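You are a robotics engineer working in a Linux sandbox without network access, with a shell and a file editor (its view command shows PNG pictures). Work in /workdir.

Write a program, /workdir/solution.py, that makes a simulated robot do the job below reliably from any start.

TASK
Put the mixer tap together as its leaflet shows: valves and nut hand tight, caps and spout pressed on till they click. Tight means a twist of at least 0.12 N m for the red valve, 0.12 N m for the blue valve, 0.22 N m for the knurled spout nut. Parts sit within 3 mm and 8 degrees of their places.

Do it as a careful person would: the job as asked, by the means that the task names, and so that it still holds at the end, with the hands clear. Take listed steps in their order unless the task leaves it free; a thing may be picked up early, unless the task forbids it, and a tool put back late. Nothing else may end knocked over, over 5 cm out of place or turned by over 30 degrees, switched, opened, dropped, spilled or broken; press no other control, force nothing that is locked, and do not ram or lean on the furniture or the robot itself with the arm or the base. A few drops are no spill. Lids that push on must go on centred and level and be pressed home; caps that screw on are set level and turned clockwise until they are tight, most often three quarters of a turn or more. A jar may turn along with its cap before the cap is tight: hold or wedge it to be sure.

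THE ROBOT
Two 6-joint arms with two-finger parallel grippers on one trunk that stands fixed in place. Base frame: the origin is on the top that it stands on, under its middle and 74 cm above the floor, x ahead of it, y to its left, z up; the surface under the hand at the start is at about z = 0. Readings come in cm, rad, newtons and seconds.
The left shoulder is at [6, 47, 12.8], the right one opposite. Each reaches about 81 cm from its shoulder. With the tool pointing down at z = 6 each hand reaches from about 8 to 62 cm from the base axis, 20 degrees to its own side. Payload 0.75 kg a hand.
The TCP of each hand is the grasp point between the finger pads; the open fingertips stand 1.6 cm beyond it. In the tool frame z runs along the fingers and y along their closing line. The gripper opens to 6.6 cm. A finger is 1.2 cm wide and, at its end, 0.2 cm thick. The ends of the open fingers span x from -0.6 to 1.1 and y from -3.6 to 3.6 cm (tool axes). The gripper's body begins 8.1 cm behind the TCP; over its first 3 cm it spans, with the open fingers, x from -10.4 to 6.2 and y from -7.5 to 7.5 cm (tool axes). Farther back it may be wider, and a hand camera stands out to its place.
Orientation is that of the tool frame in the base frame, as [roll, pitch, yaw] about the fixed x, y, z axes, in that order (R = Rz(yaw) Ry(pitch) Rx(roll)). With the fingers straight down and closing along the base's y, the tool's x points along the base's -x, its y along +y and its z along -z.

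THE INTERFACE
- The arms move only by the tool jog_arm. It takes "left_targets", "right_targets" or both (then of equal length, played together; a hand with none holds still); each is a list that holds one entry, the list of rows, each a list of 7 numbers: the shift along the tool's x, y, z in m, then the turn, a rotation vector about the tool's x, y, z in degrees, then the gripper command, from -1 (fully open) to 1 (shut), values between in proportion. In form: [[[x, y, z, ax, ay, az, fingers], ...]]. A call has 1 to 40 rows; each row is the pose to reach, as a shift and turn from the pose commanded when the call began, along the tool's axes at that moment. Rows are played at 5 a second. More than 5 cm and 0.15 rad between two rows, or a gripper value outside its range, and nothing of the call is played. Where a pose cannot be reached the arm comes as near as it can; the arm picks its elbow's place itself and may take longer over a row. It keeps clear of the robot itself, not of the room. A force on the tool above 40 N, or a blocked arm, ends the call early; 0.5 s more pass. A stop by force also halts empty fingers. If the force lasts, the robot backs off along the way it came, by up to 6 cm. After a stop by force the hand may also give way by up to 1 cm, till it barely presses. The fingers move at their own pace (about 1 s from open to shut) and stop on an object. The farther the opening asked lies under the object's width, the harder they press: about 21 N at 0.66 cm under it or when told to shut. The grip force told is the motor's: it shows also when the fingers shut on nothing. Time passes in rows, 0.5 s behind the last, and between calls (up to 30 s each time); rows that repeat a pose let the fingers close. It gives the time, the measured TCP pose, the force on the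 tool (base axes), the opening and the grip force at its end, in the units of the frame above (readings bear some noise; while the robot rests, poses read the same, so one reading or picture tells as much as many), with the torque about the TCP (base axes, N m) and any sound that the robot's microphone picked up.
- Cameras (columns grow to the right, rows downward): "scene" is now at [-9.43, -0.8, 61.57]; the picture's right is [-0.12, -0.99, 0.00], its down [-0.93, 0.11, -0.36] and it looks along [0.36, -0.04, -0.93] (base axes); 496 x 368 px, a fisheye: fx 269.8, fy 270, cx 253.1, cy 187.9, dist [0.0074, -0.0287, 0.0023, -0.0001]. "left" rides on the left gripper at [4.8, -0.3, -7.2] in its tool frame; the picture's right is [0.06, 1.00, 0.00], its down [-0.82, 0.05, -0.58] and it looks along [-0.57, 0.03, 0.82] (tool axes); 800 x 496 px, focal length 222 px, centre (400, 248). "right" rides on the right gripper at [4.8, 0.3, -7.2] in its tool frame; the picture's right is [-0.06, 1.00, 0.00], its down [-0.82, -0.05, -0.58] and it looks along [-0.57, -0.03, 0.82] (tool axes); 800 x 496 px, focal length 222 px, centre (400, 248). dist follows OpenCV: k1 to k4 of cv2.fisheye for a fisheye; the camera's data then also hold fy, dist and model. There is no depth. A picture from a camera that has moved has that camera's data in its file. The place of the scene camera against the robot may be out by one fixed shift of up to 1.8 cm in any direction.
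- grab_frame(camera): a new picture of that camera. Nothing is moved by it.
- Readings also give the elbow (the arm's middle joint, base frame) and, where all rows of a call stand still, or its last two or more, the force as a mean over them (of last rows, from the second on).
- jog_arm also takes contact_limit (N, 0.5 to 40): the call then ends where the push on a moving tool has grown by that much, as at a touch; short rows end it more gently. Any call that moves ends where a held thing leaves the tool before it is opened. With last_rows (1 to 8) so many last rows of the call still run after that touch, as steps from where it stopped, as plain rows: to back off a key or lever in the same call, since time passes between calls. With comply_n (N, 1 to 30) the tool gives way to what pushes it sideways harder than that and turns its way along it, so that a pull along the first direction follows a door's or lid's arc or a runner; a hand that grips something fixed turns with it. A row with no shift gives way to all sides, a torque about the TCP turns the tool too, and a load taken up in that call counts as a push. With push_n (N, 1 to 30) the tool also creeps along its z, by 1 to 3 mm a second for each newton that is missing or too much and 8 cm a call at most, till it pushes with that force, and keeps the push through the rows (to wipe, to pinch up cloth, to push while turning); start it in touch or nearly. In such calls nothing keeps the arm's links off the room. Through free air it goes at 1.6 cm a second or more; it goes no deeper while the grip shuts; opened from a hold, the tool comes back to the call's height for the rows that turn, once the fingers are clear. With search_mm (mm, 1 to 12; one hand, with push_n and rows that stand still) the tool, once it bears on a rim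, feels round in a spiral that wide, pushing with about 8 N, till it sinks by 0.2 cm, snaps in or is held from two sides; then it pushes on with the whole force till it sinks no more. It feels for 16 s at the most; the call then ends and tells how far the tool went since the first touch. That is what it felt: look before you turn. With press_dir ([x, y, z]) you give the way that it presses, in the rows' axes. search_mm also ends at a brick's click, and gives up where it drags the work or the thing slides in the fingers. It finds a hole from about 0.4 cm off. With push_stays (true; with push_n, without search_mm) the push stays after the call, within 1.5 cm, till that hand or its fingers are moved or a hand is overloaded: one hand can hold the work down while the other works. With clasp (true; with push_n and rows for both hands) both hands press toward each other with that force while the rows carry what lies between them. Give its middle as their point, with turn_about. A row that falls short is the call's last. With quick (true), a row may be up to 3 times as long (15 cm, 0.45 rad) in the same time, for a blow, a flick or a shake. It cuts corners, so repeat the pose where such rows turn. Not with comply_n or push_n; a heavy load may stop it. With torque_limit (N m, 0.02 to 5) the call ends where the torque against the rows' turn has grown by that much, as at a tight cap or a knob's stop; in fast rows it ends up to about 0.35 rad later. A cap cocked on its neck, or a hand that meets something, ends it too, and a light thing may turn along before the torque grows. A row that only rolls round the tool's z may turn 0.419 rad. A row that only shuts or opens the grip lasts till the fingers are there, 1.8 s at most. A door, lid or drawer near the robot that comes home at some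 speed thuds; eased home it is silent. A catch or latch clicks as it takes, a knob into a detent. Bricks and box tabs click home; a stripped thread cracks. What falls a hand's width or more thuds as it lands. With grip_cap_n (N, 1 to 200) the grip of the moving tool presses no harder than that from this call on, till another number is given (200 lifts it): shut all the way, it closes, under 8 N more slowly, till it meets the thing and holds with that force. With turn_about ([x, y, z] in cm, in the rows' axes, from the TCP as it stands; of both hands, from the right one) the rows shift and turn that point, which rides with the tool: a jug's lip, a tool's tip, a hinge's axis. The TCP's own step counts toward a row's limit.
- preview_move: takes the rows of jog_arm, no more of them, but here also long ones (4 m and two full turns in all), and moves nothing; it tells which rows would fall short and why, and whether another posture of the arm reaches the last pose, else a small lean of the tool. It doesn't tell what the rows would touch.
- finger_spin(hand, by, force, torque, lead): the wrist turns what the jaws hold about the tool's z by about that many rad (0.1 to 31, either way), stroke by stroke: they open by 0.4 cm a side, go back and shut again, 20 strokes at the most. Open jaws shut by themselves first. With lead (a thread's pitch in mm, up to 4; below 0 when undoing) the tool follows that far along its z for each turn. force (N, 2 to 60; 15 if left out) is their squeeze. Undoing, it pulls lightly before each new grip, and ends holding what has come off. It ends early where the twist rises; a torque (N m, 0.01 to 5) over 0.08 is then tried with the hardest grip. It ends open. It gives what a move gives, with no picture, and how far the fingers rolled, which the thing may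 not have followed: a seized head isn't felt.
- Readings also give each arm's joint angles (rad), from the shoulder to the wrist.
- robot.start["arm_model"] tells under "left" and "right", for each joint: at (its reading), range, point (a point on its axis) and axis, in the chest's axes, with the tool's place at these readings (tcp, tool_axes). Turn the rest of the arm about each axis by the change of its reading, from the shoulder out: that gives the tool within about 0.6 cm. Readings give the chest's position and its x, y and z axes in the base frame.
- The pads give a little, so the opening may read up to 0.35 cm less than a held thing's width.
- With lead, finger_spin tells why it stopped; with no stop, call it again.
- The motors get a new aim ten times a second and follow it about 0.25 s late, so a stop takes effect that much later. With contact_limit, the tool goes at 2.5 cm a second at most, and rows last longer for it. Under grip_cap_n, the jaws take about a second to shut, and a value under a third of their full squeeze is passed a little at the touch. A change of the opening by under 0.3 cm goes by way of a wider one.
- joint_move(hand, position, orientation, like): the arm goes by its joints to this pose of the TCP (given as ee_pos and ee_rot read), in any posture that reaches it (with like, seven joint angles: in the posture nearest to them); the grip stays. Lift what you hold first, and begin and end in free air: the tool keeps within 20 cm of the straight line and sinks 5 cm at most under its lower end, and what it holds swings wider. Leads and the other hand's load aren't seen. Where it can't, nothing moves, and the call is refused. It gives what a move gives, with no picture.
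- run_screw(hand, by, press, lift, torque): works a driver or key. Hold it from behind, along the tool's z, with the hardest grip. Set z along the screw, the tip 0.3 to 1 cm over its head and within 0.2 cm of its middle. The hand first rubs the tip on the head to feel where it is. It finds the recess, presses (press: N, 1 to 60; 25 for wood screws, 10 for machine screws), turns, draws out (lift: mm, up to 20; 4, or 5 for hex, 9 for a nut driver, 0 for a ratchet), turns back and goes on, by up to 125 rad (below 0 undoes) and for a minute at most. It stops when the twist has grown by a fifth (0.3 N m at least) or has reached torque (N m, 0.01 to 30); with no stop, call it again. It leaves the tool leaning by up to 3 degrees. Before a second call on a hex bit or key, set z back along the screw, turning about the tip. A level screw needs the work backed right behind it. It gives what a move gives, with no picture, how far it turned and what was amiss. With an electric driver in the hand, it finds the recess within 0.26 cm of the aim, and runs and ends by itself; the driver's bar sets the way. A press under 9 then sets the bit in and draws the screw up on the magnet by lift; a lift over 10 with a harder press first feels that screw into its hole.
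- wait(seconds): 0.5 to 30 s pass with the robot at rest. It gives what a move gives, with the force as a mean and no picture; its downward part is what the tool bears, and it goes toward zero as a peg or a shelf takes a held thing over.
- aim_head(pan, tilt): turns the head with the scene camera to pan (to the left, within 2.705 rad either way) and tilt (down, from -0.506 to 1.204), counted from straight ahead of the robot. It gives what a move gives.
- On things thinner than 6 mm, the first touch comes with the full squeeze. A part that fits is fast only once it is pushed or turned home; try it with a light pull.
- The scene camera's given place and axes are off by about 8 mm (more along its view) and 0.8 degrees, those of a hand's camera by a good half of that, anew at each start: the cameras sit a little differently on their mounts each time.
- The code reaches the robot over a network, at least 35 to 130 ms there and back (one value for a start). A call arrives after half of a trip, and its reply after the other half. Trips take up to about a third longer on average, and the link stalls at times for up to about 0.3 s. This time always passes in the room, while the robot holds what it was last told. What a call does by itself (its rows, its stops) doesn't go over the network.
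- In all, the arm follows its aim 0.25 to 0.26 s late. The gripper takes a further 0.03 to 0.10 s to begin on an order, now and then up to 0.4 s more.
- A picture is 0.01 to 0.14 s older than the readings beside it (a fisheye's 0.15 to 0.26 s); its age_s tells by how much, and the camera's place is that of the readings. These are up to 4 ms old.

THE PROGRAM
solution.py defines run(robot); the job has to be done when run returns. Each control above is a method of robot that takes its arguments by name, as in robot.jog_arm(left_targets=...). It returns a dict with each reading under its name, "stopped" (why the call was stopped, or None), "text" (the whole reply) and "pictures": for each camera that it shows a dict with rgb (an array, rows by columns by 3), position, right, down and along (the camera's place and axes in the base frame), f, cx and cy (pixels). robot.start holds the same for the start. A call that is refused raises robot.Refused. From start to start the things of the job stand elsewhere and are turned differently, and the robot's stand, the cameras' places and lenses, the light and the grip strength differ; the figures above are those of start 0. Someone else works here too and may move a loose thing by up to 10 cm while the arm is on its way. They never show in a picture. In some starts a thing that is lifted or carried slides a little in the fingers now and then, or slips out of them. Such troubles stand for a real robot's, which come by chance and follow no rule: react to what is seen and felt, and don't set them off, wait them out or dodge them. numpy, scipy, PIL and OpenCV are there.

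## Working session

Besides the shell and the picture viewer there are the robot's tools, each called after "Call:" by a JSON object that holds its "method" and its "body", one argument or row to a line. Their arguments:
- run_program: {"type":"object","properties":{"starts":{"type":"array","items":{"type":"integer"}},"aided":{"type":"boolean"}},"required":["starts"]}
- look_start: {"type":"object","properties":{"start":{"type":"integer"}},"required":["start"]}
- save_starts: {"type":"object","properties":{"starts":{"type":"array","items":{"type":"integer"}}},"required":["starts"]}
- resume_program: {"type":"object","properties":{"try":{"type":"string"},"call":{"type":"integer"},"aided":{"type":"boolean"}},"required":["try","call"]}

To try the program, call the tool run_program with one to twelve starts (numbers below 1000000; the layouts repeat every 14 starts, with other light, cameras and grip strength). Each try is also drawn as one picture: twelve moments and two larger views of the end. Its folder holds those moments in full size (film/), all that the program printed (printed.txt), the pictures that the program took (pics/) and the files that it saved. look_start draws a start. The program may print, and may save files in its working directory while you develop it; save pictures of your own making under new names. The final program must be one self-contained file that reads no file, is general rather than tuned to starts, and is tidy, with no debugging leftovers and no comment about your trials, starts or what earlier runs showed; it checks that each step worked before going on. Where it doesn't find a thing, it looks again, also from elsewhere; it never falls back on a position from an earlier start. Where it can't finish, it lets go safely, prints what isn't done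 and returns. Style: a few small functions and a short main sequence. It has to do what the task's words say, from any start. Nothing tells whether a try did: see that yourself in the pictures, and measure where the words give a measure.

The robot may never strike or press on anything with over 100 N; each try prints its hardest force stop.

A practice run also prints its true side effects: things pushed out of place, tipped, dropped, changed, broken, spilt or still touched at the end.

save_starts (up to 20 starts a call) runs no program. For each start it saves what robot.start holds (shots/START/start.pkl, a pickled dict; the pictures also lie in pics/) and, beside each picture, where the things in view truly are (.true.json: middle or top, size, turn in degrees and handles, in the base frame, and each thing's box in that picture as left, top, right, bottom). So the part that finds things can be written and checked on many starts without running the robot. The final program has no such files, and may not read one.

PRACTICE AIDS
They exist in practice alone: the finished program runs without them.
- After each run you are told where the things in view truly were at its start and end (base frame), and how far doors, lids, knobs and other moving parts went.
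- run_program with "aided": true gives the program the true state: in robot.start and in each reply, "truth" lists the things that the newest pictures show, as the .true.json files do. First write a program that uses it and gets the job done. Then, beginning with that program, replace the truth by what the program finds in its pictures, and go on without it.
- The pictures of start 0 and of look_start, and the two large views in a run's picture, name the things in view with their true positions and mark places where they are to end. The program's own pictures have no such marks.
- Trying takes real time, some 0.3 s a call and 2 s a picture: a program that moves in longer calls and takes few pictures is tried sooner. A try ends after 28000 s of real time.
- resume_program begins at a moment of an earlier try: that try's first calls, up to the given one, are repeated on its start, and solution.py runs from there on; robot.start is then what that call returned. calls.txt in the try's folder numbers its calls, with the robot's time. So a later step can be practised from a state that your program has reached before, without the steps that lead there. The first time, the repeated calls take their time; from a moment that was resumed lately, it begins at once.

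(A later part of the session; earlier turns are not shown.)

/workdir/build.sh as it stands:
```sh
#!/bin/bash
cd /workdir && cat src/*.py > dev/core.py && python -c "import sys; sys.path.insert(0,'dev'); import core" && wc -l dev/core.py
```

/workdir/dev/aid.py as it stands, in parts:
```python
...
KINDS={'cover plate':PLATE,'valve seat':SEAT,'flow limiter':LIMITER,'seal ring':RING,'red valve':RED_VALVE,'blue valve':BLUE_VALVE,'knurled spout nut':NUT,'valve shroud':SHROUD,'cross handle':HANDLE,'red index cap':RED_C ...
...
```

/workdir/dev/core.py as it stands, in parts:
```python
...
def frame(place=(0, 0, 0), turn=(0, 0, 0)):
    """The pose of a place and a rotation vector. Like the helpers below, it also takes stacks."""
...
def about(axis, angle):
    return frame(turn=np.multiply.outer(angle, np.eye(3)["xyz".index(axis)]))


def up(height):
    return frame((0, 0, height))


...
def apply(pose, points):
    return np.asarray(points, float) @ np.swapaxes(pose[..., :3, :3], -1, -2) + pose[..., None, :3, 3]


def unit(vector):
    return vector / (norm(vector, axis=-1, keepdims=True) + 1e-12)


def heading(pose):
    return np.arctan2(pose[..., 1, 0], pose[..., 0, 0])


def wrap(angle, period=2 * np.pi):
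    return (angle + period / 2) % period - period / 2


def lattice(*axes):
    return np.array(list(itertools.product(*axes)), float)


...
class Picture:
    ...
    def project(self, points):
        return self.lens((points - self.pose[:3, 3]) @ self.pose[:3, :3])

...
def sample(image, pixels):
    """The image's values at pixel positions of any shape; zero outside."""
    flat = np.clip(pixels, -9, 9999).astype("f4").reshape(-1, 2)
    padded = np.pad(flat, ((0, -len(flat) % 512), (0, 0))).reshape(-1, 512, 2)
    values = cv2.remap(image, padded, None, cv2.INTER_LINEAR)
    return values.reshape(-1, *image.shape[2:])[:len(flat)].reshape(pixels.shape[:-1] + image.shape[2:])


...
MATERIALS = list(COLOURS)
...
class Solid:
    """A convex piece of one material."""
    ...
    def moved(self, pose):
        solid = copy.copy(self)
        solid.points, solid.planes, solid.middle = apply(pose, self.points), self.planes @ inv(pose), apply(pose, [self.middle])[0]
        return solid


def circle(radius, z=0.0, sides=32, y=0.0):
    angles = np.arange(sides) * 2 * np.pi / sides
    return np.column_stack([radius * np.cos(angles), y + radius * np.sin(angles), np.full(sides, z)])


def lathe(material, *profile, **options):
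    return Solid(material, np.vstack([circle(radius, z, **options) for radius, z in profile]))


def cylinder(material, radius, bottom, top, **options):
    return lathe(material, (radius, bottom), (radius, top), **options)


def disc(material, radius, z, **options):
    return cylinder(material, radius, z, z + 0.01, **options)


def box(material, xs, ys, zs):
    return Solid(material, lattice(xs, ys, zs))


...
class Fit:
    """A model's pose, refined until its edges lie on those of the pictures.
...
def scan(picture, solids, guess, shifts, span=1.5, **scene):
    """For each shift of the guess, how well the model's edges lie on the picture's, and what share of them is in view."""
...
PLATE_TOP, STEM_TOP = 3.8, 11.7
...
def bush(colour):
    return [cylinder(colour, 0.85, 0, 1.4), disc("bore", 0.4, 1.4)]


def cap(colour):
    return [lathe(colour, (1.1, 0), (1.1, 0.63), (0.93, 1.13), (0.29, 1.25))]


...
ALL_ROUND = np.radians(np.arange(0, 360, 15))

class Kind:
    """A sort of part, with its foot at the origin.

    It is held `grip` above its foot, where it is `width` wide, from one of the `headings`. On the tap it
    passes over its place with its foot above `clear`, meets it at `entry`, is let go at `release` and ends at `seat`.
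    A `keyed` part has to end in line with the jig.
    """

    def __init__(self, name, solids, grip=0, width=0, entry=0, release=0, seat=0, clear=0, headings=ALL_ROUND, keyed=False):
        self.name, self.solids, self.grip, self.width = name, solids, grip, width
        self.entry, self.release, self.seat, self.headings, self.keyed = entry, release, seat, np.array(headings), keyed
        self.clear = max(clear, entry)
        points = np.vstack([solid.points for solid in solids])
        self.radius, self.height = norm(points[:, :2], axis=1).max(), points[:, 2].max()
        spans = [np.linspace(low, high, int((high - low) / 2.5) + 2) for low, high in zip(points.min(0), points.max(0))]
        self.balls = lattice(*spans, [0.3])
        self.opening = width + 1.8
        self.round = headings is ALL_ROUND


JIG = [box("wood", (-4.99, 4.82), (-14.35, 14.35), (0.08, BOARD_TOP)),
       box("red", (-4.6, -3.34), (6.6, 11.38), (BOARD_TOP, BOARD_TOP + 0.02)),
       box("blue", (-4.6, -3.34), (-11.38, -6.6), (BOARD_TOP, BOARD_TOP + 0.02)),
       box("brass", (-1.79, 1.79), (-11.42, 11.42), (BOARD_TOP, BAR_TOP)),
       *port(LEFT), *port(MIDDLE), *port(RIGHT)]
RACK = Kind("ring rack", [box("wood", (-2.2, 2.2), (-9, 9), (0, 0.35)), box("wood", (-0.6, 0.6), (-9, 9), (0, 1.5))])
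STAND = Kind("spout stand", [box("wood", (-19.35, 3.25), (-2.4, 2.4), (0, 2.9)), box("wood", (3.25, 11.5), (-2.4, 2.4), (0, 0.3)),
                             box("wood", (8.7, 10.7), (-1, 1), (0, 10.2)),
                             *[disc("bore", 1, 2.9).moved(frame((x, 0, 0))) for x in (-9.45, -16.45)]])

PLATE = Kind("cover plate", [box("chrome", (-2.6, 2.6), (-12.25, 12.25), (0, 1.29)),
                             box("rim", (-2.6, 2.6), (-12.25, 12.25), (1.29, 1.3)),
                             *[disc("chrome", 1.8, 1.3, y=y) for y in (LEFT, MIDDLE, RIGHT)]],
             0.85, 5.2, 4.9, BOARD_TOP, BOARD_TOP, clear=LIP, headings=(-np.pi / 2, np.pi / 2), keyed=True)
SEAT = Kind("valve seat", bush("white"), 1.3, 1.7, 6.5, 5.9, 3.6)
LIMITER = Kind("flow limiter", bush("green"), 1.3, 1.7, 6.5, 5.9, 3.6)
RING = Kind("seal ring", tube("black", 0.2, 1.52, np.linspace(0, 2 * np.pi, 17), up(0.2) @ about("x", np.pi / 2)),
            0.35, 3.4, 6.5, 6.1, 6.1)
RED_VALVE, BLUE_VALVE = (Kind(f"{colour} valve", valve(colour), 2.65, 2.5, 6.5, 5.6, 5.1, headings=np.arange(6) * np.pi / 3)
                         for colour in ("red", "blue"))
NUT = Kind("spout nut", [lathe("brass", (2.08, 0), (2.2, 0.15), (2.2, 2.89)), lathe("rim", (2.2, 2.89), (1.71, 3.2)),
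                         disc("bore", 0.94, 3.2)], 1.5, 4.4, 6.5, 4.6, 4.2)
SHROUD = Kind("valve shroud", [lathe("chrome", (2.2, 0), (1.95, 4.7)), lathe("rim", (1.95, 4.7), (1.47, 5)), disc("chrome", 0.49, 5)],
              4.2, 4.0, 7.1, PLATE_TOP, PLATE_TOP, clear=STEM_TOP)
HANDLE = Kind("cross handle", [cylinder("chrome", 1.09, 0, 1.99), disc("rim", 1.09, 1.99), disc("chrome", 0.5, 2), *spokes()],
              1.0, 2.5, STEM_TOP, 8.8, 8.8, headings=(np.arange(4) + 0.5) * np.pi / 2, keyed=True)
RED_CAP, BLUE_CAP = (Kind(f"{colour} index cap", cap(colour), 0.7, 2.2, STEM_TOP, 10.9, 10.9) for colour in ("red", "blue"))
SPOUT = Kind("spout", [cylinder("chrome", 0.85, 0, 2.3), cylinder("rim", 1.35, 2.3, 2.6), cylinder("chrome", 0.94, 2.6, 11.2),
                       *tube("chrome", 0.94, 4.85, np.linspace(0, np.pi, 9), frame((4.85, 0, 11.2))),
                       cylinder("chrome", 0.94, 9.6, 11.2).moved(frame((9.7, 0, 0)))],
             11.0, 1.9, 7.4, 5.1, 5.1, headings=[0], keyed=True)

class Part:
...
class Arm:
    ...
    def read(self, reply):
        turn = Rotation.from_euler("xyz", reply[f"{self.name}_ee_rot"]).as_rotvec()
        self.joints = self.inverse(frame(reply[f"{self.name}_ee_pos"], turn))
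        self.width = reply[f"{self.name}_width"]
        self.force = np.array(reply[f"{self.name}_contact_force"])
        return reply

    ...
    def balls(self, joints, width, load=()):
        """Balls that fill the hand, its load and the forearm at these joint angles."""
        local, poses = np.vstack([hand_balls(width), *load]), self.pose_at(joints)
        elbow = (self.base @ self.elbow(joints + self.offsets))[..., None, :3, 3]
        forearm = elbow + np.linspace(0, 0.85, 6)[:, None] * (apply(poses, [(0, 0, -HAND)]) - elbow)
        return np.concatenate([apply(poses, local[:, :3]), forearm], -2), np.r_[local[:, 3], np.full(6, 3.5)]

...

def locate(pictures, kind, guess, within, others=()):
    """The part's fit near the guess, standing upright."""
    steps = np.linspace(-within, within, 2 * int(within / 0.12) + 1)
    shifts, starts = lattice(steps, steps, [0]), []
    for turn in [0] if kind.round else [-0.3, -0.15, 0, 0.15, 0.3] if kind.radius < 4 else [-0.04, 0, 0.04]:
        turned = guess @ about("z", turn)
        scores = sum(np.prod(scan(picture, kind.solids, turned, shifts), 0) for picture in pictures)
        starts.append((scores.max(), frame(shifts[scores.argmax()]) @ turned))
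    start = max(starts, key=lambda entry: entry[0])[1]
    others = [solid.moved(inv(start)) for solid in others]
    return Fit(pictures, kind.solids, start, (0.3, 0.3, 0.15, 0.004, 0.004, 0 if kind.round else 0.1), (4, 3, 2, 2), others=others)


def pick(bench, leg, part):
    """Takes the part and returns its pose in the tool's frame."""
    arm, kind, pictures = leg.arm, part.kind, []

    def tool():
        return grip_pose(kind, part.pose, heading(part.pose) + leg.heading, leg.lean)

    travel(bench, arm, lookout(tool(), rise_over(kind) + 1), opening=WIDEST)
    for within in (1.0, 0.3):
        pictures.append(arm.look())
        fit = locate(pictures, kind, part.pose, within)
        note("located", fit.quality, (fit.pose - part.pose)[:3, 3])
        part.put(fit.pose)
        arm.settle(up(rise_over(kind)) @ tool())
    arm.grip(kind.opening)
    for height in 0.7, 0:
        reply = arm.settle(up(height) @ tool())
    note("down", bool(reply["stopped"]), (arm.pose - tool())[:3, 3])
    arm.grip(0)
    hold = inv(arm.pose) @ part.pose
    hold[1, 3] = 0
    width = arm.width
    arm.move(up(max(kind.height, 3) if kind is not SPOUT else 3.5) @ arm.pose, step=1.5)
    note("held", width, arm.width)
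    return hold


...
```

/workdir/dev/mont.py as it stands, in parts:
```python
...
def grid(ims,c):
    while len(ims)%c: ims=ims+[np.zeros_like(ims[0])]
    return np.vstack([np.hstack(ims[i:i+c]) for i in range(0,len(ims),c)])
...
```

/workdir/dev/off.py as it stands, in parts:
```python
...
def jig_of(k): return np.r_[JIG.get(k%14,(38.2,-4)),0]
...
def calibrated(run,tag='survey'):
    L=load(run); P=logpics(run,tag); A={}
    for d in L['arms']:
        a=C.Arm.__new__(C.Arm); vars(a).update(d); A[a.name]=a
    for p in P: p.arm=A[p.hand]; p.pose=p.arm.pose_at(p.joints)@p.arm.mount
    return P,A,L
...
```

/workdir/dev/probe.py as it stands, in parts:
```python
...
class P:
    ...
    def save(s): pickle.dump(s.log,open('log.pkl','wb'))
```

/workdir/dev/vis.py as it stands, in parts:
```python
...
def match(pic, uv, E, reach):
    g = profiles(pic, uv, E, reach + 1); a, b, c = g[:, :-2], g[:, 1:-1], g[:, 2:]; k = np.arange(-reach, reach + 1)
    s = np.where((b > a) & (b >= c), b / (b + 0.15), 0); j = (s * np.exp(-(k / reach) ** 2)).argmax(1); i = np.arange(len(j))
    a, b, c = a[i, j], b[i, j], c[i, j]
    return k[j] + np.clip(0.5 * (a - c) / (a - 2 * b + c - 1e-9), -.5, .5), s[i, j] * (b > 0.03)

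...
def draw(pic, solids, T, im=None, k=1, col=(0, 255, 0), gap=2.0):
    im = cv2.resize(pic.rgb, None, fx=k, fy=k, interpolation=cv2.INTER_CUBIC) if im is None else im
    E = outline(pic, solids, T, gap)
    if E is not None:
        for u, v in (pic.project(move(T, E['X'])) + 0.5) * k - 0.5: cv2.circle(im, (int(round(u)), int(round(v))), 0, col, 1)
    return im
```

View /workdir/tmp/a.png

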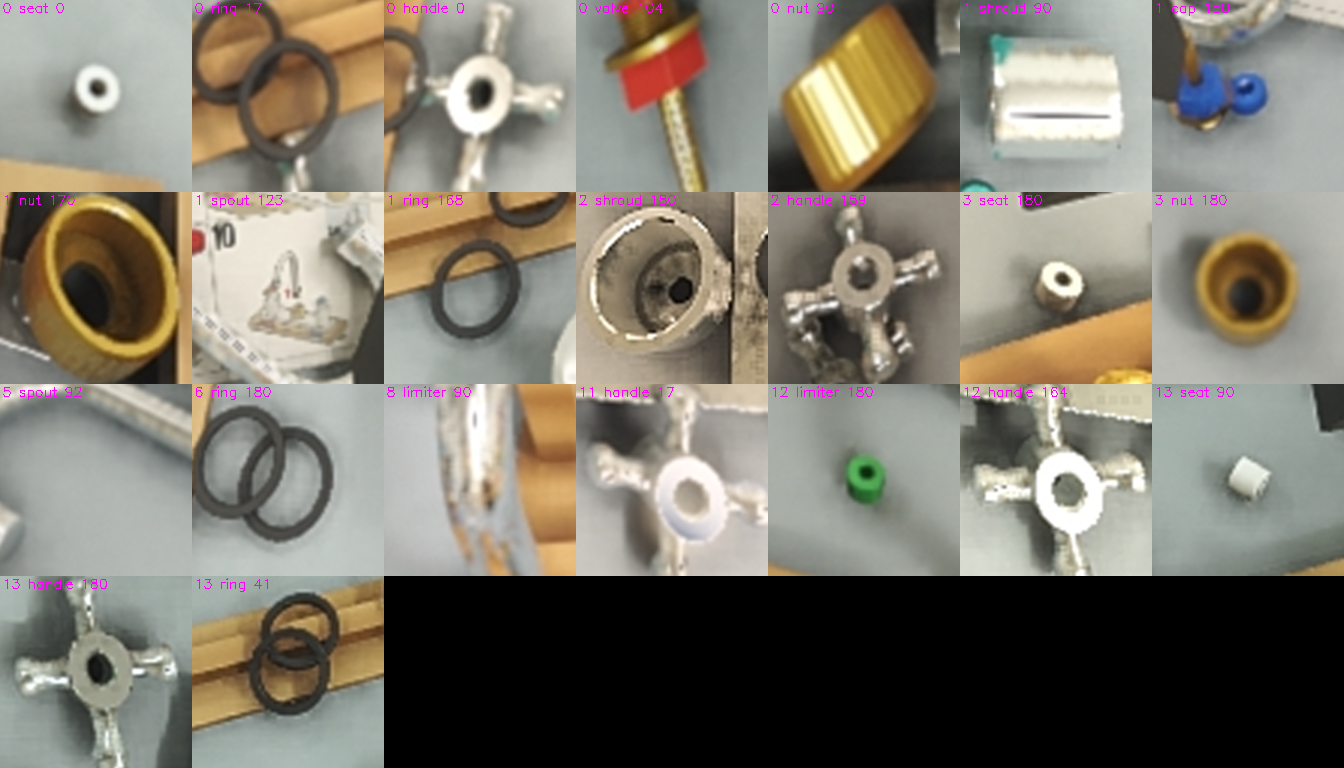

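```bash
cd /workdir; python - <<'E'
s=open('src/30_models.py').read()
a=s.index('class Kind:'); b=s.index('JIG = [box')
s=s[:a]+'''class Kind:
    """A sort of part, with its foot at the origin.

    It is held `grip` above its foot, where it is `width` wide, from one of the `headings`. On the tap it
    passes over its place with its foot above `clear`, meets it at `entry`, is let go at `release` and ends at `seat`.
    A `keyed` part has to end in line with the jig. After a fall it may lie at one of the `tilts`, in degrees.
    """

    def __init__(self, name, solids, grip=0, width=0, entry=0, release=0, seat=0, clear=0,
                 headings=ALL_ROUND, keyed=False, tilts=()):
        self.name, self.solids, self.grip, self.width = name, solids, grip, width
        self.entry, self.release, self.seat, self.clear = entry, release, seat, max(clear, entry)
        self.headings, self.keyed, self.round, self.tilts = np.array(headings), keyed, headings is ALL_ROUND, tilts
        self.points = np.vstack([solid.points for solid in solids])
        self.radius, self.height = norm(self.points[:, :2], axis=1).max(), self.points[:, 2].max()
        ends = zip(self.points.min(0), self.points.max(0))
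        self.balls = lattice(*(np.linspace(low, high, int((high - low) / 2.5) + 2) for low, high in ends), [0.3])
        self.opening = width + 1.8

    def resting(self, tilt):
        """Its pose where it rests on the origin at that tilt."""
        turn = about("x", np.radians(tilt))
        points = apply(turn, self.points)
        return frame(-np.r_[(points.min(0) + points.max(0))[:2] / 2, points[:, 2].min()]) @ turn


'''+s[b:]
s=s.replace('''
PLATE = Kind(''','''LEAFLET = Kind("leaflet", [Solid("white", [(x, y, z) for x, z in ((0, 0), (13.4, 26.5), (19.3, 0)) for y in (-21, 21)])])

PLATE = Kind(''')
s=s.replace('''    return [cylinder(colour, 0.85, 0, 1.4), disc("bore", 0.4, 1.4)]''','''    return [cylinder(colour, 0.85, 0, 1.4), disc("bore", 0.4, 1.4), disc("bore", 0.4, -0.01)]''')
s=s.replace('''(0.93, 1.13), (0.29, 1.25))]''','''(0.93, 1.13), (0.29, 1.25)), disc("bore", 0.5, -0.01)]''')
s=s.replace('''bush("white"), 1.3, 1.7, 6.5, 5.9, 3.6)''','''bush("white"), 1.3, 1.7, 6.5, 5.9, 3.6, tilts=[90])''').replace('''bush("green"), 1.3, 1.7, 6.5, 5.9, 3.6)''','''bush("green"), 1.3, 1.7, 6.5, 5.9, 3.6, tilts=[90])''')
s=s.replace('''5.6, 5.1, headings=np.arange(6) * np.pi / 3)
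                         for colour''','''5.6, 5.1,
                              headings=np.arange(6) * np.pi / 3, tilts=[104]) for colour''')
s=s.replace('''disc("bore", 0.94, 3.2)], 1.5, 4.4, 6.5, 4.6, 4.2)''','''disc("bore", 0.94, 3.2), disc("rim", 1.8, -0.01)], 1.5, 4.4, 6.5, 4.6, 4.2, tilts=[90, 180])''')
s=s.replace('''lathe("rim", (1.95, 4.7), (1.47, 5)), disc("chrome", 0.49, 5)],
              4.2, 4.0, 7.1, PLATE_TOP, PLATE_TOP, clear=STEM_TOP)''','''lathe("rim", (1.95, 4.7), (1.47, 5)),
                               disc("chrome", 0.49, 5), disc("rim", 1.95, -0.01)],
              4.2, 4.0, 7.1, PLATE_TOP, PLATE_TOP, clear=STEM_TOP, tilts=[91, 180])''')
s=s.replace('''STEM_TOP, 10.9, 10.9) for colour''','''STEM_TOP, 10.9, 10.9, tilts=[180])
                     for colour''')
s=s.replace("headings=[0], keyed=True)","headings=[0], keyed=True, tilts=[-90, 90])")
open('src/30_models.py','w').write(s)
E
cat > src/55_finding.py <<'E'

# ---------------------------------------------------------------- finding things

CELL = 0.25
CELLS = lattice(np.arange(-44, 40, CELL), np.arange(-56, 56, CELL), [0]).reshape(336, 448, 3)


def footprint(solids, cells=CELLS):
    """The height of the solids over each cell."""
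    heights = np.zeros(cells.shape[:2], "f4")
    for solid in sorted(solids, key=lambda solid: solid.points[:, 2].max()):
        outline = cv2.convexHull(((solid.points - cells[0, 0])[:, 1::-1] / CELL).round().astype("i4"))
        cv2.fillConvexPoly(heights, outline, float(solid.points[:, 2].max()))
    return heights


def widened(heights, margin):
    size = 2 * round(abs(margin) / CELL) + 1
    change = cv2.dilate if margin > 0 else cv2.erode
    return change(heights.astype("f4"), cv2.getStructuringElement(cv2.MORPH_ELLIPSE, (size, size)))


def bare_pixels(picture):
    """Where a picture shows the plain table."""
    logs = np.log(cv2.GaussianBlur(picture.image.astype("f4"), (0, 0), 1.0) + 12)
    slope = np.hypot(*(cv2.Sobel(logs, -1, *order, scale=1 / 8) for order in ((1, 0), (0, 1)))).max(2)
    smooth = ((cv2.dilate(slope, np.ones((3, 3))) < 0.02) * picture.free).astype("u1")
    tones = logs @ np.array([(1 / 3, 1, 0), (1 / 3, -1, 1), (1 / 3, 0, -1)], "f4")
    pixels = picture.project(CELLS[56:216:4, 84:364:4])
    usual = np.ma.median(np.ma.array(sample(tones, pixels)[sample(smooth, pixels) > 0]), axis=0).filled(0)
    return smooth * (abs(tones - usual + (0.15, 0, 0)) < (0.42, 0.05, 0.06)).all(2)


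def table_cover(pictures):
    """For each cell, the share of the pictures in which something covers it; a half where none shows it."""
    views = covered = 0
    for picture in pictures:
        pixels = picture.project(CELLS + (0, 0, 0.2))
        weight = sample(picture.free, pixels) * np.clip(2.5 * unit(picture.pose[:3, 3] - CELLS)[..., 2] - 0.8, 0, 1)
        views, covered = views + weight, covered + weight * (1 - sample(picture.bare, pixels))
    return ((covered + 0.05) / (views + 0.1)).astype("f4")


def best_views(pictures, points, count):
    def merit(picture):
        sight = picture.pose[:3, 3] - np.mean(points, 0)
        return sample(picture.free, picture.project(points)).mean() ** 3 * sight[2] ** 2 / norm(sight) ** 3
    return sorted(pictures, key=merit)[-count:]


def tilt_of(pose):
    return np.arccos(pose[..., 2, 2].clip(-1, 1))


def locate(pictures, kind, guess, within, others=(), wobble=0.004):
    """The fit of a thing near the guess; it may be tilted from it by about `wobble`."""
    steps = np.linspace(-within, within, 2 * int(within / 0.15) + 1)
    shifts, starts = lattice(steps, steps, [0]), []
    pivot = frame(apply(guess, kind.points).mean(0))
    spins = not (kind.round and kind.radius < 4 and abs(guess[2, 2]) > 0.9)
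    for turn in [0] if not spins else [-0.3, -0.15, 0, 0.15, 0.3] if kind.radius < 4 else [-0.04, 0, 0.04]:
        turned = pivot @ about("z", turn) @ inv(pivot) @ guess
        scores = sum(np.prod(scan(picture, kind.solids, turned, shifts), 0) for picture in pictures)
        starts.append((scores.max(), frame(shifts[scores.argmax()]), turned))
    _, shift, turned = max(starts, key=lambda entry: entry[0])
    others = [solid.moved(inv(shift @ turned)) for solid in others if norm(solid.middle - pivot[:3, 3]) < solid.radius + kind.radius + 6]
    return Fit(pictures, kind.solids, shift @ turned, (0.3, 0.3, 0.15, wobble, wobble, 0.1 * spins), (4, 3, 2, 2),
               pivot=shift @ pivot, others=others)


def outline_matches(kind, tilt, cover, known):
    """Poses at which the outline of a large thing matches what covers the table."""
    cover = np.where(widened(footprint(known), 0.6) > 0, 0.3, cover).astype("f4")
    window, peaks, chosen = CELLS[:201, :201] - CELLS[100, 100], [], []
    for angle in np.radians(np.arange(0, 360, 5)):
        pose = about("z", angle) @ kind.resting(tilt)
        inner = footprint([solid.moved(pose) for solid in kind.solids], window) > 0
        outer = widened(inner, 2.2) - widened(inner, 0.8)
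        scores = cv2.filter2D(cover, -1, inner / inner.sum() - outer / outer.sum())
        tops = np.argwhere(scores == widened(scores, 2))
        peaks += [(scores[i, j], CELLS[i, j], angle, pose) for i, j in tops[np.argsort(scores[tuple(tops.T)])[-3:]]]
    for _, place, angle, pose in sorted(peaks, key=lambda peak: -peak[0]):
        if len(chosen) < 6 and all(norm(place - there) > 3 or abs(wrap(angle - turn)) > 0.25 for there, turn, _ in chosen):
            chosen.append((place, angle, frame(place) @ pose))
    return [pose for _, _, pose in chosen]


def edge_matches(pictures, kind, tilt, allowed, floor):
    """Poses over the allowed cells at which the edges of a small part match those of the pictures."""
    period = 360 if 0 < tilt < 180 else 90 if kind is HANDLE else 1
    matches = []
    for i, j in itertools.product(*(range(0, size, 16) for size in allowed.shape)):
        tile = np.s_[i:i + 16, j:j + 16]
        if not allowed[tile].any():
            continue
        places = (CELLS[tile] + floor[tile][..., None] * (0, 0, 1))[allowed[tile]]
        middle, scores = places.mean(0), np.zeros((4, 16, 16), "f4")
        views = best_views(pictures, middle + circle(2.5, 1, sides=8), 4)
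        for angle in np.radians(np.arange(0, period, 18)):
            guess = frame(middle) @ about("z", angle) @ kind.resting(tilt)
            scores[:len(views), allowed[tile]] = [np.prod(scan(view, kind.solids, guess, places - middle), 0) for view in views]
            fused = np.sort(ndimage.maximum_filter(scores, (1, 3, 3)) + 0.2 * scores, 0)[1:].mean(0)[allowed[tile]]
            matches.append((fused.max(), places[fused.argmax()], frame(places[fused.argmax()] - middle) @ guess))
    chosen = []
    for score, place, pose in sorted(matches, key=lambda match: -match[0]):
        if len(chosen) < 6 and all(norm(place - there) > 1.5 for there, _ in chosen):
            chosen.append((place, pose))
    return [pose for _, pose in chosen]


def find(pictures, cover, kind, tilts, supports, parts):
    """Fits of a thing, the likeliest first: on the table or on the supports, and clear of the known parts."""
    known = [*supports, *(solid for part in parts for solid in part.solids)]
    floor = widened(footprint(supports), 0.4)
    taken = widened(footprint([solid for part in parts for solid in part.solids]), 0.3) > 0
    allowed = ((widened(cv2.blur(cover, (3, 3)), 0.3) > 0.55) | (floor > 0)) & ~taken & (floor < 4)
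    fits = []
    for tilt in tilts:
        large = kind.radius > 4
        for guess in outline_matches(kind, tilt, cover, known) if large else edge_matches(pictures, kind, tilt, allowed, floor):
            views = best_views(pictures, apply(guess, kind.balls[:, :3]), 4)
            fits.append(locate(views, kind, guess, 1.2 if large else 0.4, known))
    return sorted(fits, key=lambda fit: -fit.quality)
E
python - <<'E'
s=open('/workdir/src/70_handling.py').read()
a=s.index('def locate('); b=s.index('def pick(')
open('/workdir/src/70_handling.py','w').write(s[:a]+s[b:])
E
./build.sh
cat > dev/det.py <<'E'
from off import *
from core import *
from aid import KINDS,true_pose
cv2.setNumThreads(1)
def truths(P,k):
    return {(t['name'],tuple(t['centre'])):t for p in P for t in p.truth}
def err(T,kind,pose,J):
    c=apply(pose,kind.points); c=(c.min(0)+c.max(0))/2
    d=[norm((np.array(t['centre'])-J-c)[:2]) for t in T.values() if KINDS.get(t['name']) is kind]
    return min(d) if d else -1
if __name__=='__main__':
  for k in map(int,sys.argv[1:]):
    P,A,L=calibrated(f'015_start{k}'); J=jig_of(k); T=truths(P,k); t0=time.time()
    for p in P: p.bare=bare_pixels(p)
    cover=table_cover(P); sup=list(C.JIG); parts=[]; out=[]
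    for kind in (LEAFLET,STAND,PLATE,RACK):
        F=find(P,cover,kind,[0],sup,parts); f=F[0]; out.append(f"{kind.name[-5:]} {f.pose[:2,3].round(1)} {np.degrees(heading(f.pose)):.0f} "+' '.join('%.0f%s'%(100*g.quality,'*'*int(norm(g.pose[:2,3]-f.pose[:2,3])<1.5)) for g in F))
        sup+=Part(kind,f.pose).solids
        if kind is STAND: g=locate(best_views(P,apply(f.pose,SPOUT.balls[:,:3]),4),SPOUT,f.pose@up(.6),.3,sup); parts.append(Part(SPOUT,g.pose)); out.append('spout %.2f'%g.quality)
    print(k,*out,'%.0fs'%(time.time()-t0),sep=' | '); out=[]
    for kind,n in ((NUT,1),(RED_VALVE,1),(BLUE_VALVE,1),(SHROUD,2),(HANDLE,2),(RED_CAP,1),(BLUE_CAP,1),(LIMITER,1),(RING,3),(SEAT,2)):
        F=find(P,cover,kind,[0],sup,parts); parts+=[Part(kind,f.pose) for f in F[:n]]
        out.append(kind.name[0]+kind.name[-3:]+' '+' '.join('%.0f%s'%(100*f.quality,'*' if 0<=err(T,kind,f.pose,J)<.8 else '!'*(i<n)) for i,f in enumerate(F[:n+1])))
    print('   ',*out,'%.0fs'%(time.time()-t0),sep=' | ',flush=True)
E
export OMP_NUM_THREADS=1 OPENBLAS_NUM_THREADS=1; python dev/det.py 0 1 > tmp/o1 2>&1 & python dev/det.py 2 3 > tmp/o2 2>&1; wait; cat tmp/o1 tmp/o2
```

```text
987 dev/core.py
0 | aflet [-36.1 -53.8] -0 16* 16 11 9 8 5 | stand [ 9.1 35.5] 90 13* 13 10 9 0 0 | spout 0.02 | plate [-28.1 -11.6] -74 40* 35* 21* 21* 18* 18* |  rack [-5.1 26.7] 171 2* 2* 1 1 0 0 | 9s
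    | snut 46* 22 | rlve 29* 22 | blve 50* 14 | voud 28* 27! 22* | cdle 36* 33* 27 | rcap 37* 23 | bcap 48* 38 | fter 57* 30 | sing 37! 28! 24! 22 | veat 44* 42* 33 | 114s
1 | aflet [13.6 52.5] -177 8* 8 4 3 3 3 | stand [41.4 44.1] -88 4* 4 3 3 3 2* | spout 0.00 | plate [-21.9 -10.1] 72 47* 47* 21 18 8 8 |  rack [ 9.1 25.1] -0 52* 52* 44 44 3 3 | 10s
    | snut 50* 23 | rlve 48* 29 | blve 50* 16 | voud 35* 32* 31 | cdle 34* 32* 31 | rcap 67* 28 | bcap 65* 41 | fter 59* 27 | sing 52! 43! 40! 40* | veat 54* 46* 36 | 130s
2 | aflet [-29.3  65.2] -91 21* 20 19 17 7 6 | stand [ 9.2 14.6] -90 16* 16 14 14 7 6 | spout 0.11 | plate [-25.8  -4.4] 96 48* 48* 23* 21* 10 9 |  rack [-17.9  23.6] 107 2* 2* 2 2* 2* 2 | 9s
    | snut 48* 24 | rlve 38* 23 | blve 51* 17 | voud 45* 40* 34 | cdle 44* 32* 30 | rcap 49* 33 | bcap 49* 39 | fter 52* 26 | sing 40! 33! 30! 28* | veat 56* 50* 28 | 131s
3 | aflet [-21.2  51.3] -167 9* 6 6 5 3 2 | stand [ 9.2 15. ] -90 17* 17 16 9 9 8 | spout 0.08 | plate [-18.2  -8.5] -26 29* 25* 14 13 12 12 |  rack [-8.5 23.7] 171 4* 3* 2 1 1 1 | 10s
    | snut 41* 21 | rlve 48* 13 | blve 41* 15 | voud 38* 27! 25 | cdle 24* 20! 18 | rcap 54* 29 | bcap 56* 46 | fter 51* 31 | sing 38! 37! 34! 32 | veat 51* 46* 23 | 128s
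```

```bash
cd /workdir; cat > dev/t.py <<'E'
from det import *
P,A,L=calibrated('015_start3')
for p in P: p.bare=bare_pixels(p)
cover=table_cover(P)
for kind in (LEAFLET,STAND):
  print([(*g[:2,3].round(0).tolist(),round(np.degrees(heading(g)))) for g in outline_matches(kind,0,cover,C.JIG)])
ims=[]
for kind,g in ((STAND,frame((4.95,-22.5,0))),(LEAFLET,frame((19.25,.1,0),(0,0,-.035)))):
    V=best_views(P,apply(g,kind.balls[:,:3]),4); f=locate(V,kind,g,1.2,C.JIG); print(f.quality,f.count,f.pose[:3,3])
    ims+=[cv2.resize(draw(p,kind.solids,f.pose,col=(255,0,255))[::-1,::-1],None,fx=.8,fy=.8) for p in V[-2:]]
save('a',grid(ims,2))
E
python dev/t.py
```

```text
[(-6.0, 53.0, 0), (13.0, 53.0, 180), (-39.0, 49.0, 10), (-20.0, 52.0, -170), (-22.0, 50.0, 170), (-41.0, 54.0, -10)]
[(8.0, 16.0, -95), (9.0, 24.0, 85), (9.0, 35.0, 90), (9.0, 27.0, -90), (-13.0, 60.0, 90), (-13.0, 52.0, -90)]
0.3770531002663743 626 [  4.85 -22.39  -0.27]
0.3828781013710768 472 [19.47  0.47  0.03]
```

```bash
cd /workdir; cat > dev/t.py <<'E'
from det import *
P,A,L=calibrated('015_start3')
for p in P: p.bare=bare_pixels(p)
cover=table_cover(P); window=CELLS[:201, :201] - CELLS[100, 100]
inner = footprint([solid.moved(STAND.resting(0)) for solid in STAND.solids], window) > 0
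outer = widened(inner, 2.2) - widened(inner, 0.8)
sc=cv2.filter2D(cover, -1, inner / inner.sum() - outer / outer.sum()); print(sc.max(),inner.sum(),outer.sum(),sc[180,134])
k=np.zeros_like(cover); k[:201,:201]=inner+.5*outer
save('a',np.dstack([np.hstack([cover[::-1,::-1],sc[::-1,::-1].clip(0),k])*255]*3).astype('u1'))
E
python dev/t.py
```

```text
0.37401155 2625 1964.0 0.34370637
```

View /workdir/tmp/a.png

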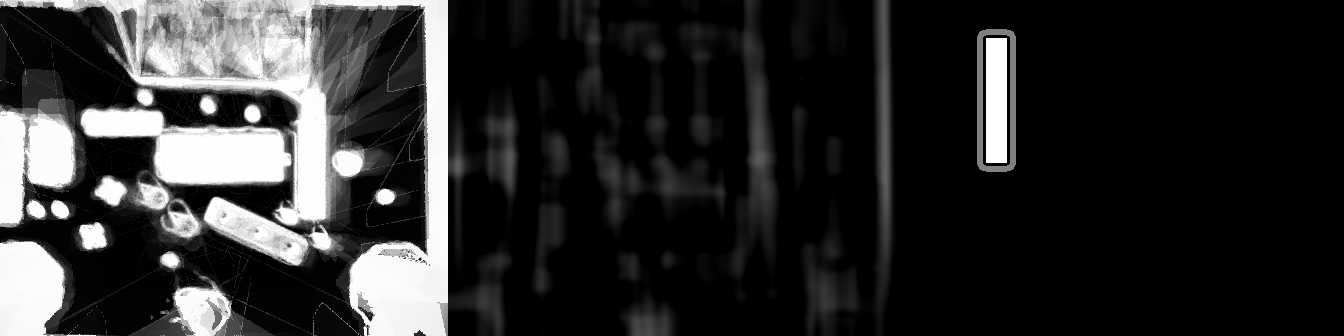

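```bash
cd /workdir; python - <<'E'
s=open('src/55_finding.py').read()
a=s.index('def bare_pixels('); b=s.index('def best_views(')
s=s[:a]+'''def materials_in(picture):
    """For each pixel the material that its colour tells, as an index; chrome where it tells none."""
    logs = np.log(cv2.GaussianBlur(picture.image.astype("f4"), (0, 0), 1.0) + 12)
    slope = np.hypot(*(cv2.Sobel(logs, -1, *order, scale=1 / 8) for order in ((1, 0), (0, 1)))).max(2)
    smooth = ((cv2.dilate(slope, np.ones((3, 3))) < 0.02) * picture.free).astype("u1")
    tones = np.log(picture.image.astype("f4") + 12) @ np.array([(1 / 3, 1, 0), (1 / 3, -1, 1), (1 / 3, 0, -1)], "f4")
    pixels = picture.project(CELLS[56:216:4, 84:364:4])
    table = sample(tones, pixels)[sample(smooth, pixels) > 0]
    tones -= np.median(table, 0) if len(table) else (5, 0, 0)
    light, red_green, green_blue = np.moveaxis(tones, 2, 0)
    plain = smooth * (abs(cv2.blur(tones, (3, 3)) + (0.2, 0, 0)) < (0.37, 0.05, 0.06)).all(2)
    _, regions, sizes, _ = cv2.connectedComponentsWithStats(plain, connectivity=4)
    tests = dict(table=plain * (sizes[:, 4] > 1200)[regions] > 0,
                 red=(red_green > 0.6) & (green_blue < 0.35),
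                 blue=(red_green + green_blue < -0.5) & (green_blue < -0.2),
                 green=(red_green < -0.25) & (green_blue > 0.2),
                 wood=(red_green + green_blue > 0.35) & (red_green > 0),
                 black=light < -0.7)
    return np.select(list(tests.values()), [MATERIALS.index(name) for name in tests], MATERIALS.index("chrome")).astype("u1")


def share_of(pictures, material, heights):
    """For each cell, the share of the pictures that show the material at its height; a half where none shows it."""
    points = (CELLS + np.multiply.outer(heights, (0, 0, 1)))[::2, ::2]
    views = hits = 0
    for picture in pictures:
        pixels = picture.project(points)
        weight = sample(picture.free, pixels) * np.clip(2.5 * unit(picture.pose[:3, 3] - points)[..., 2] - 0.8, 0, 1)
        views, hits = views + weight, hits + weight * sample((picture.materials == MATERIALS.index(material)).astype("u1"), pixels)
    return cv2.pyrUp(((hits + 0.05) / (views + 0.1)).astype("f4"))


'''+s[b:]
open('src/55_finding.py','w').write(s)
E
./build.sh
cat > dev/t.py <<'E'
from det import *
ims=[]
for k in (3,2,1):
    P,A,L=calibrated(f'015_start{k}'); t0=time.time()
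    for p in P: p.materials=materials_in(p)
    t1=time.time(); M={m:share_of(P,m,z) for m,z in dict(table=.2,wood=1.5,red=1.2,blue=1.2,green=1.2,black=1.7).items()}; print(t1-t0,time.time()-t1)
    ims+=[np.dstack([1-M['table']]*3),np.dstack([M['wood'],M['wood']*.6+M['black'],M['black']]),np.dstack([M['red'],M['green'],M['blue']])]
save('a',grid([(i[::-1,::-1].clip(0,1)*255).astype('u1') for i in ims],3))
E
python dev/t.py
```

```text
998 dev/core.py
3.063948392868042 1.213195562362671
2.467463970184326 1.265955924987793
2.552361488342285 1.2601604461669922
```

View /workdir/tmp/a.png

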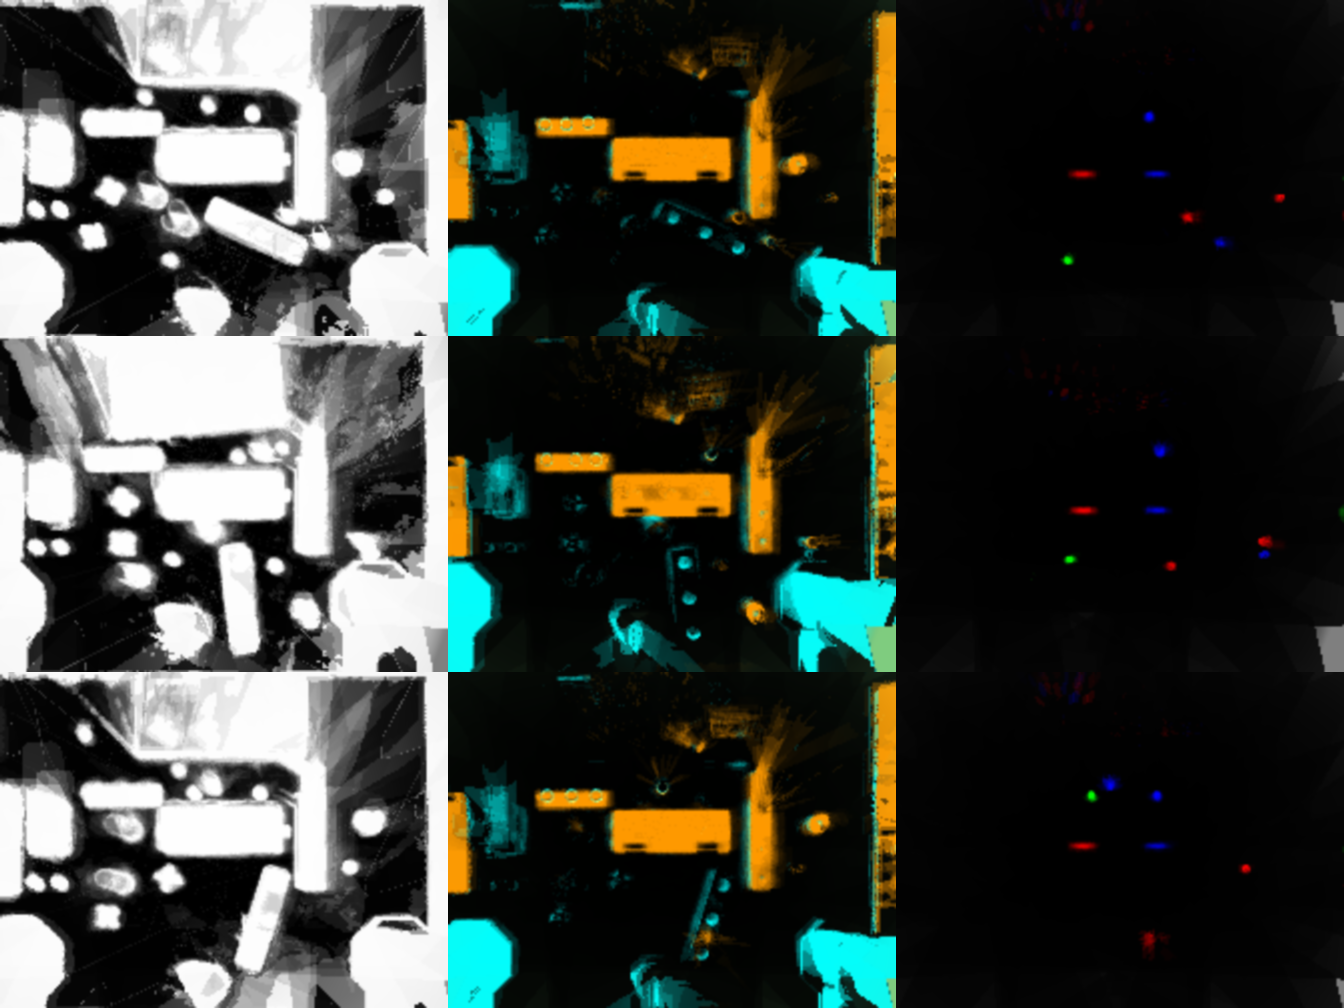

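```bash
cd /workdir; python - <<'E'
s=open('src/55_finding.py').read()
a=s.index('def outline_matches(')
s=s[:a]+'''def outline_matches(kind, tilt, shown):
    """Poses at which the outline of a large thing matches a map of where its material shows."""
    window, peaks, chosen = CELLS[:201, :201] - CELLS[100, 100], [], []
    for angle in np.radians(np.arange(0, 360, 5)):
        pose = about("z", angle) @ kind.resting(tilt)
        inner = footprint([solid.moved(pose) for solid in kind.solids], window) > 0
        outer = widened(inner, 2.4) - widened(inner, 1)
        scores = cv2.filter2D(shown, -1, inner / inner.sum() - 0.6 * outer / outer.sum(), borderType=cv2.BORDER_CONSTANT)
        tops = np.argwhere(scores == widened(scores, 1))
        peaks += [(scores[i, j], CELLS[i, j], angle, pose) for i, j in tops[np.argsort(scores[tuple(tops.T)])[-3:]]]
    for _, place, angle, pose in sorted(peaks, key=lambda peak: -peak[0]):
        if len(chosen) < 8 and all(norm(place - there) > 4 or abs(wrap(angle - turn)) > 0.25 for there, turn, _ in chosen):
            chosen.append((place, angle, frame(place) @ pose))
    return [pose for _, _, pose in chosen]


def edge_matches(pictures, kind, tilt, allowed, floor):
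    """Poses over the allowed cells at which the edges of a small part match those of the pictures."""
    period = 360 if 0 < tilt < 180 else 1 if kind.round else 360 / len(kind.headings)
    matches, chosen = [], []
    for i, j in itertools.product(*(range(0, size, 16) for size in allowed.shape)):
        tile = np.s_[i:i + 16, j:j + 16]
        if not allowed[tile].any():
            continue
        places = (CELLS[tile] + floor[tile][..., None] * (0, 0, 1))[allowed[tile]]
        middle, scores = places.mean(0), np.zeros((4, 16, 16), "f4")
        views = best_views(pictures, middle + circle(2.5, 1, sides=8), 4)
        for angle in np.radians(np.arange(0, period, 22.5)):
            guess = frame(middle) @ about("z", angle) @ kind.resting(tilt)
            scores[:len(views), allowed[tile]] = [np.prod(scan(view, kind.solids, guess, places - middle), 0) for view in views]
            fused = np.sort(ndimage.maximum_filter(scores, (1, 3, 3)) + 0.2 * scores, 0)[1:].mean(0)[allowed[tile]]
            matches.append((fused.max(), places[fused.argmax()], frame(places[fused.argmax()] - middle) @ guess))
    for _, place, pose in sorted(matches, key=lambda match: -match[0]):
        if len(chosen) < 6 and all(norm(place - there) > 1.5 for there, _ in chosen):
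            chosen.append((place, pose))
    return [pose for _, pose in chosen]


def find(pictures, cover, kind, tilt, supports, others):
    """Fits of a thing that rests at this tilt on the table or on the supports, clear of all other solids."""
    floor = widened(footprint(supports), 0.4)
    taken = widened(footprint(others), 0.4) > 0
    rest, large = kind.resting(tilt), kind.radius > 4
    shown = cover * (widened(footprint(others), 1) == 0)
    if kind.colour != "chrome":
        shown = share_of(pictures, kind.colour, floor + apply(rest, [(0, 0, kind.grip)])[0, 2]) * ~taken
    if large:
        guesses = outline_matches(kind, tilt, shown ** 2)
    else:
        allowed = widened(shown > (0.55 if kind.colour == "chrome" else 0.3), 0.4 if kind.colour == "chrome" else 1.7) > 0
        guesses = edge_matches(pictures, kind, tilt, allowed & ~taken & (floor < 4), floor)
    return [locate(best_views(pictures, apply(guess, kind.balls[:, :3]), 5), kind, guess,
                   0.15 * kind.radius if large else 0.4, [*supports, *others]) for guess in guesses]
'''
s=s.replace("2 * int(within / 0.15) + 1)","2 * int(min(within / 0.12, 12)) + 1)")
open('src/55_finding.py','w').write(s)
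s=open('src/30_models.py').read()
s=s.replace('''        self.opening = width + 1.8
''','''        self.opening = width + 1.8
        self.colour = dict(brass="wood", white="chrome").get(MATERIALS[solids[0].material], MATERIALS[solids[0].material])
''')
s=s.replace('''box("wood", (-0.6, 0.6), (-9, 9), (0, 1.5))])''','''box("wood", (-0.6, 0.6), (-9, 9), (0, 1.5))], 1)''').replace('''for x in (-9.45, -16.45)]])''','''for x in (-9.45, -16.45)]], 2)''')
open('src/30_models.py','w').write(s)
E
./build.sh
cat > dev/det.py <<'E'
from off import *
from core import *
from aid import KINDS,true_pose
cv2.setNumThreads(1)
def truths(P,k):
    return {(t['name'],tuple(t['centre'])):t for p in P for t in p.truth}
def err(T,kind,pose,J):
    c=apply(pose,kind.points); c=(c.min(0)+c.max(0))/2
    d=[norm((np.array(t['centre'])-J-c)[:2]) for t in T.values() if KINDS.get(t['name']) is kind]
    return min(d) if d else -1
Q=lambda F:sorted(F,key=lambda f:-f.quality)
if __name__=='__main__':
  for k in map(int,sys.argv[1:]):
    P,A,L=calibrated(f'015_start{k}'); J=jig_of(k); T=truths(P,k); t0=time.time(); B=frame(-J)
    for p in P: p.materials=materials_in(p)
    cover=1-share_of(P,'table',np.full(CELLS.shape[:2],.2)); fix=[*C.JIG,cylinder('black',6,0,8).moved(B),*[cylinder('black',12,0,3,y=y).moved(frame((3,0,0))@B) for y in (47,-47)]]; out=[]; big={}
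    for kind in (STAND,RACK,LEAFLET,PLATE):
        F=Q(find(P,cover,kind,0,[],fix)); f=F[0]; out.append(f"{kind.name[-5:]} {f.pose[:2,3].round(1)} {np.degrees(heading(f.pose)):.0f} "+' '.join('%.0f%s'%(100*g.quality,'*'*int(norm(g.pose[:2,3]-f.pose[:2,3])<1.5)) for g in F[:4]))
        big[kind]=Part(kind,f.pose).solids; fix+=big[kind]
        if kind is STAND: g=locate(best_views(P,apply(f.pose,SPOUT.balls[:,:3]),4),SPOUT,f.pose@up(.6),.3,fix); out.append('spout %.2f'%g.quality)
    print(k,*out,'%.0fs'%(time.time()-t0),sep=' | '); out=[]
    for kind,n in ((RED_VALVE,1),(BLUE_VALVE,1),(RED_CAP,1),(BLUE_CAP,1),(LIMITER,1),(NUT,1),(RING,3),(HANDLE,2),(SHROUD,2),(SEAT,2)):
        sup=big[RACK] if kind is RING else big[PLATE] if kind.colour!='chrome' else []
        F=Q(find(P,cover,kind,0,sup,[s for s in fix if s not in sup])); fix+=[s for f in F[:n] for s in Part(kind,f.pose).solids]
        out.append(kind.name[0]+kind.name[-3:]+' '+' '.join('%.0f%s'%(100*f.quality,'*' if 0<=err(T,kind,f.pose,J)<.8 else '!'*(i<n)+str(f.pose[:2,3].round(0))*(kind.colour=='chrome')) for i,f in enumerate(F[:n+1])))
    print('   ',*out,'%.0fs'%(time.time()-t0),sep=' | ',flush=True)
E
export OMP_NUM_THREADS=1 OPENBLAS_NUM_THREADS=1; python dev/det.py 0 1 5 > tmp/o1 2>&1 & python dev/det.py 2 3 6 > tmp/o2 2>&1; wait; cat tmp/o1 tmp/o2
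```

```text
999 dev/core.py
0 | stand [  5.  -22.5] 0 43* 28 22 21 | spout 0.33 |  rack [ 8.8 25. ] 0 44* 43* 22 22 | aflet [20.  0.] -0 37* 31 20 18 | plate [-28.  -11.7] -74 40* 40* 24 24 | 13s
    | rlve 30* 13 | blve 51* 10 | rcap 42* 16 | bcap 50* 31 | fter 54* 12 | snut 45* 17 | sing 51* 51* 50* 19 | cdle 37* 34* 21[  6. -52.] | voud 36![-44. -41.] 35* 27* | veat 46* 44* 27[-13.  46.] | 64s
1 | stand [  4.9 -22.4] -0 44* 32 20 16 | spout 0.38 |  rack [ 9.1 25.2] -180 50* 49* 25 25 | aflet [38.7  0.6] 179 45* 44 44 40 | plate [-21.9 -10.1] 72 47* 46* 32 32 | 8s
    | rlve 48* 14 | blve 50* 7 | rcap 66* 0 | bcap 64* 11* | fter 54* 5 | snut 47* 19 | sing 42* 41* 35* 24 | cdle 32* 32* 19[  6. -55.] | voud 33* 32* 29[ -5. -56.] | veat 43* 41* 30[-13.  40.] | 56s
5 | stand [ 13.6 -54.5] -0 27* 27 25 25 | spout 0.09 |  rack [ 9.1 25. ] -180 63* 63* 28 28 | aflet [19.4  3. ] 3 42* 40 29 28 | plate [-19.    4.7] 40 41* 41* 24 24 | 13s
    | rlve 41* 13 | blve 52* 10 | rcap 58* 16 | bcap 57* 11 | fter 61* 8 | snut 52* 17 | sing 59* 57* 55* 20 | cdle 46* 46* 24[  4. -51.] | voud 44* 42* 22[-13. -56.] | veat 59* 55* 24[-5. 46.] | 72s
2 | stand [ 12.9 -55.1] 1 23* 21 16 16 | spout 0.13 |  rack [ 8.9 25. ] -180 54* 54* 20 20 | aflet [16.5  5.9] 5 50* 47* 47* 44 | plate [-25.8  -4.2] -84 41* 41* 28 28 | 13s
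    | rlve 41* 16 | blve 53* 12 | rcap 51* 15 | bcap 46* 11 | fter 48* 11 | snut 45* 19 | sing 58* 52* 51* 25 | cdle 43* 43* 24[-14. -50.] | voud 46* 41* 32[-13. -53.] | veat 52* 51* 29[-13.  46.] | 67s
3 | stand [  4.8 -22.4] -0 39* 24 24 22 | spout 0.28 |  rack [ 9.  24.9] -180 56* 55* 24 24 | aflet [19.6  0.5] -3 40* 39* 39 38 | plate [-18.2  -8.5] 155 35* 35* 26 25 | 8s
    | rlve 43* 12 | blve 37* 9 | rcap 52* 16 | bcap 55* 0 | fter 49* 15 | snut 41* 20 | sing 52* 51* 51* 27 | cdle 40* 20![-23. -51.] 20[  6. -53.] | voud 42* 34* 27[ -5. -54.] | veat 48* 46* 33[-13.  40.] | 52s
6 | stand [  4.9 -22.4] 0 51* 33 27 26 | spout 0.39 |  rack [ 8.9 25.1] 0 51* 50* 31 30 | aflet [39.3 -3.8] 179 47* 42 20 19 | plate [-23.4   0.1] -178 41* 41* 29 28 | 9s
    | rlve 54* 13 | blve 55* 13 | rcap 61* 10 | bcap 67* 8 | fter 49* 18 | snut 56* 18 | sing 51* 46* 45* 20 | cdle 34* 23![-18. -51.] 20[ -3. -51.] | voud 43* 37* 27[ -4. -55.] | veat 45* 42* 31[-13.  46.] | 60s
```

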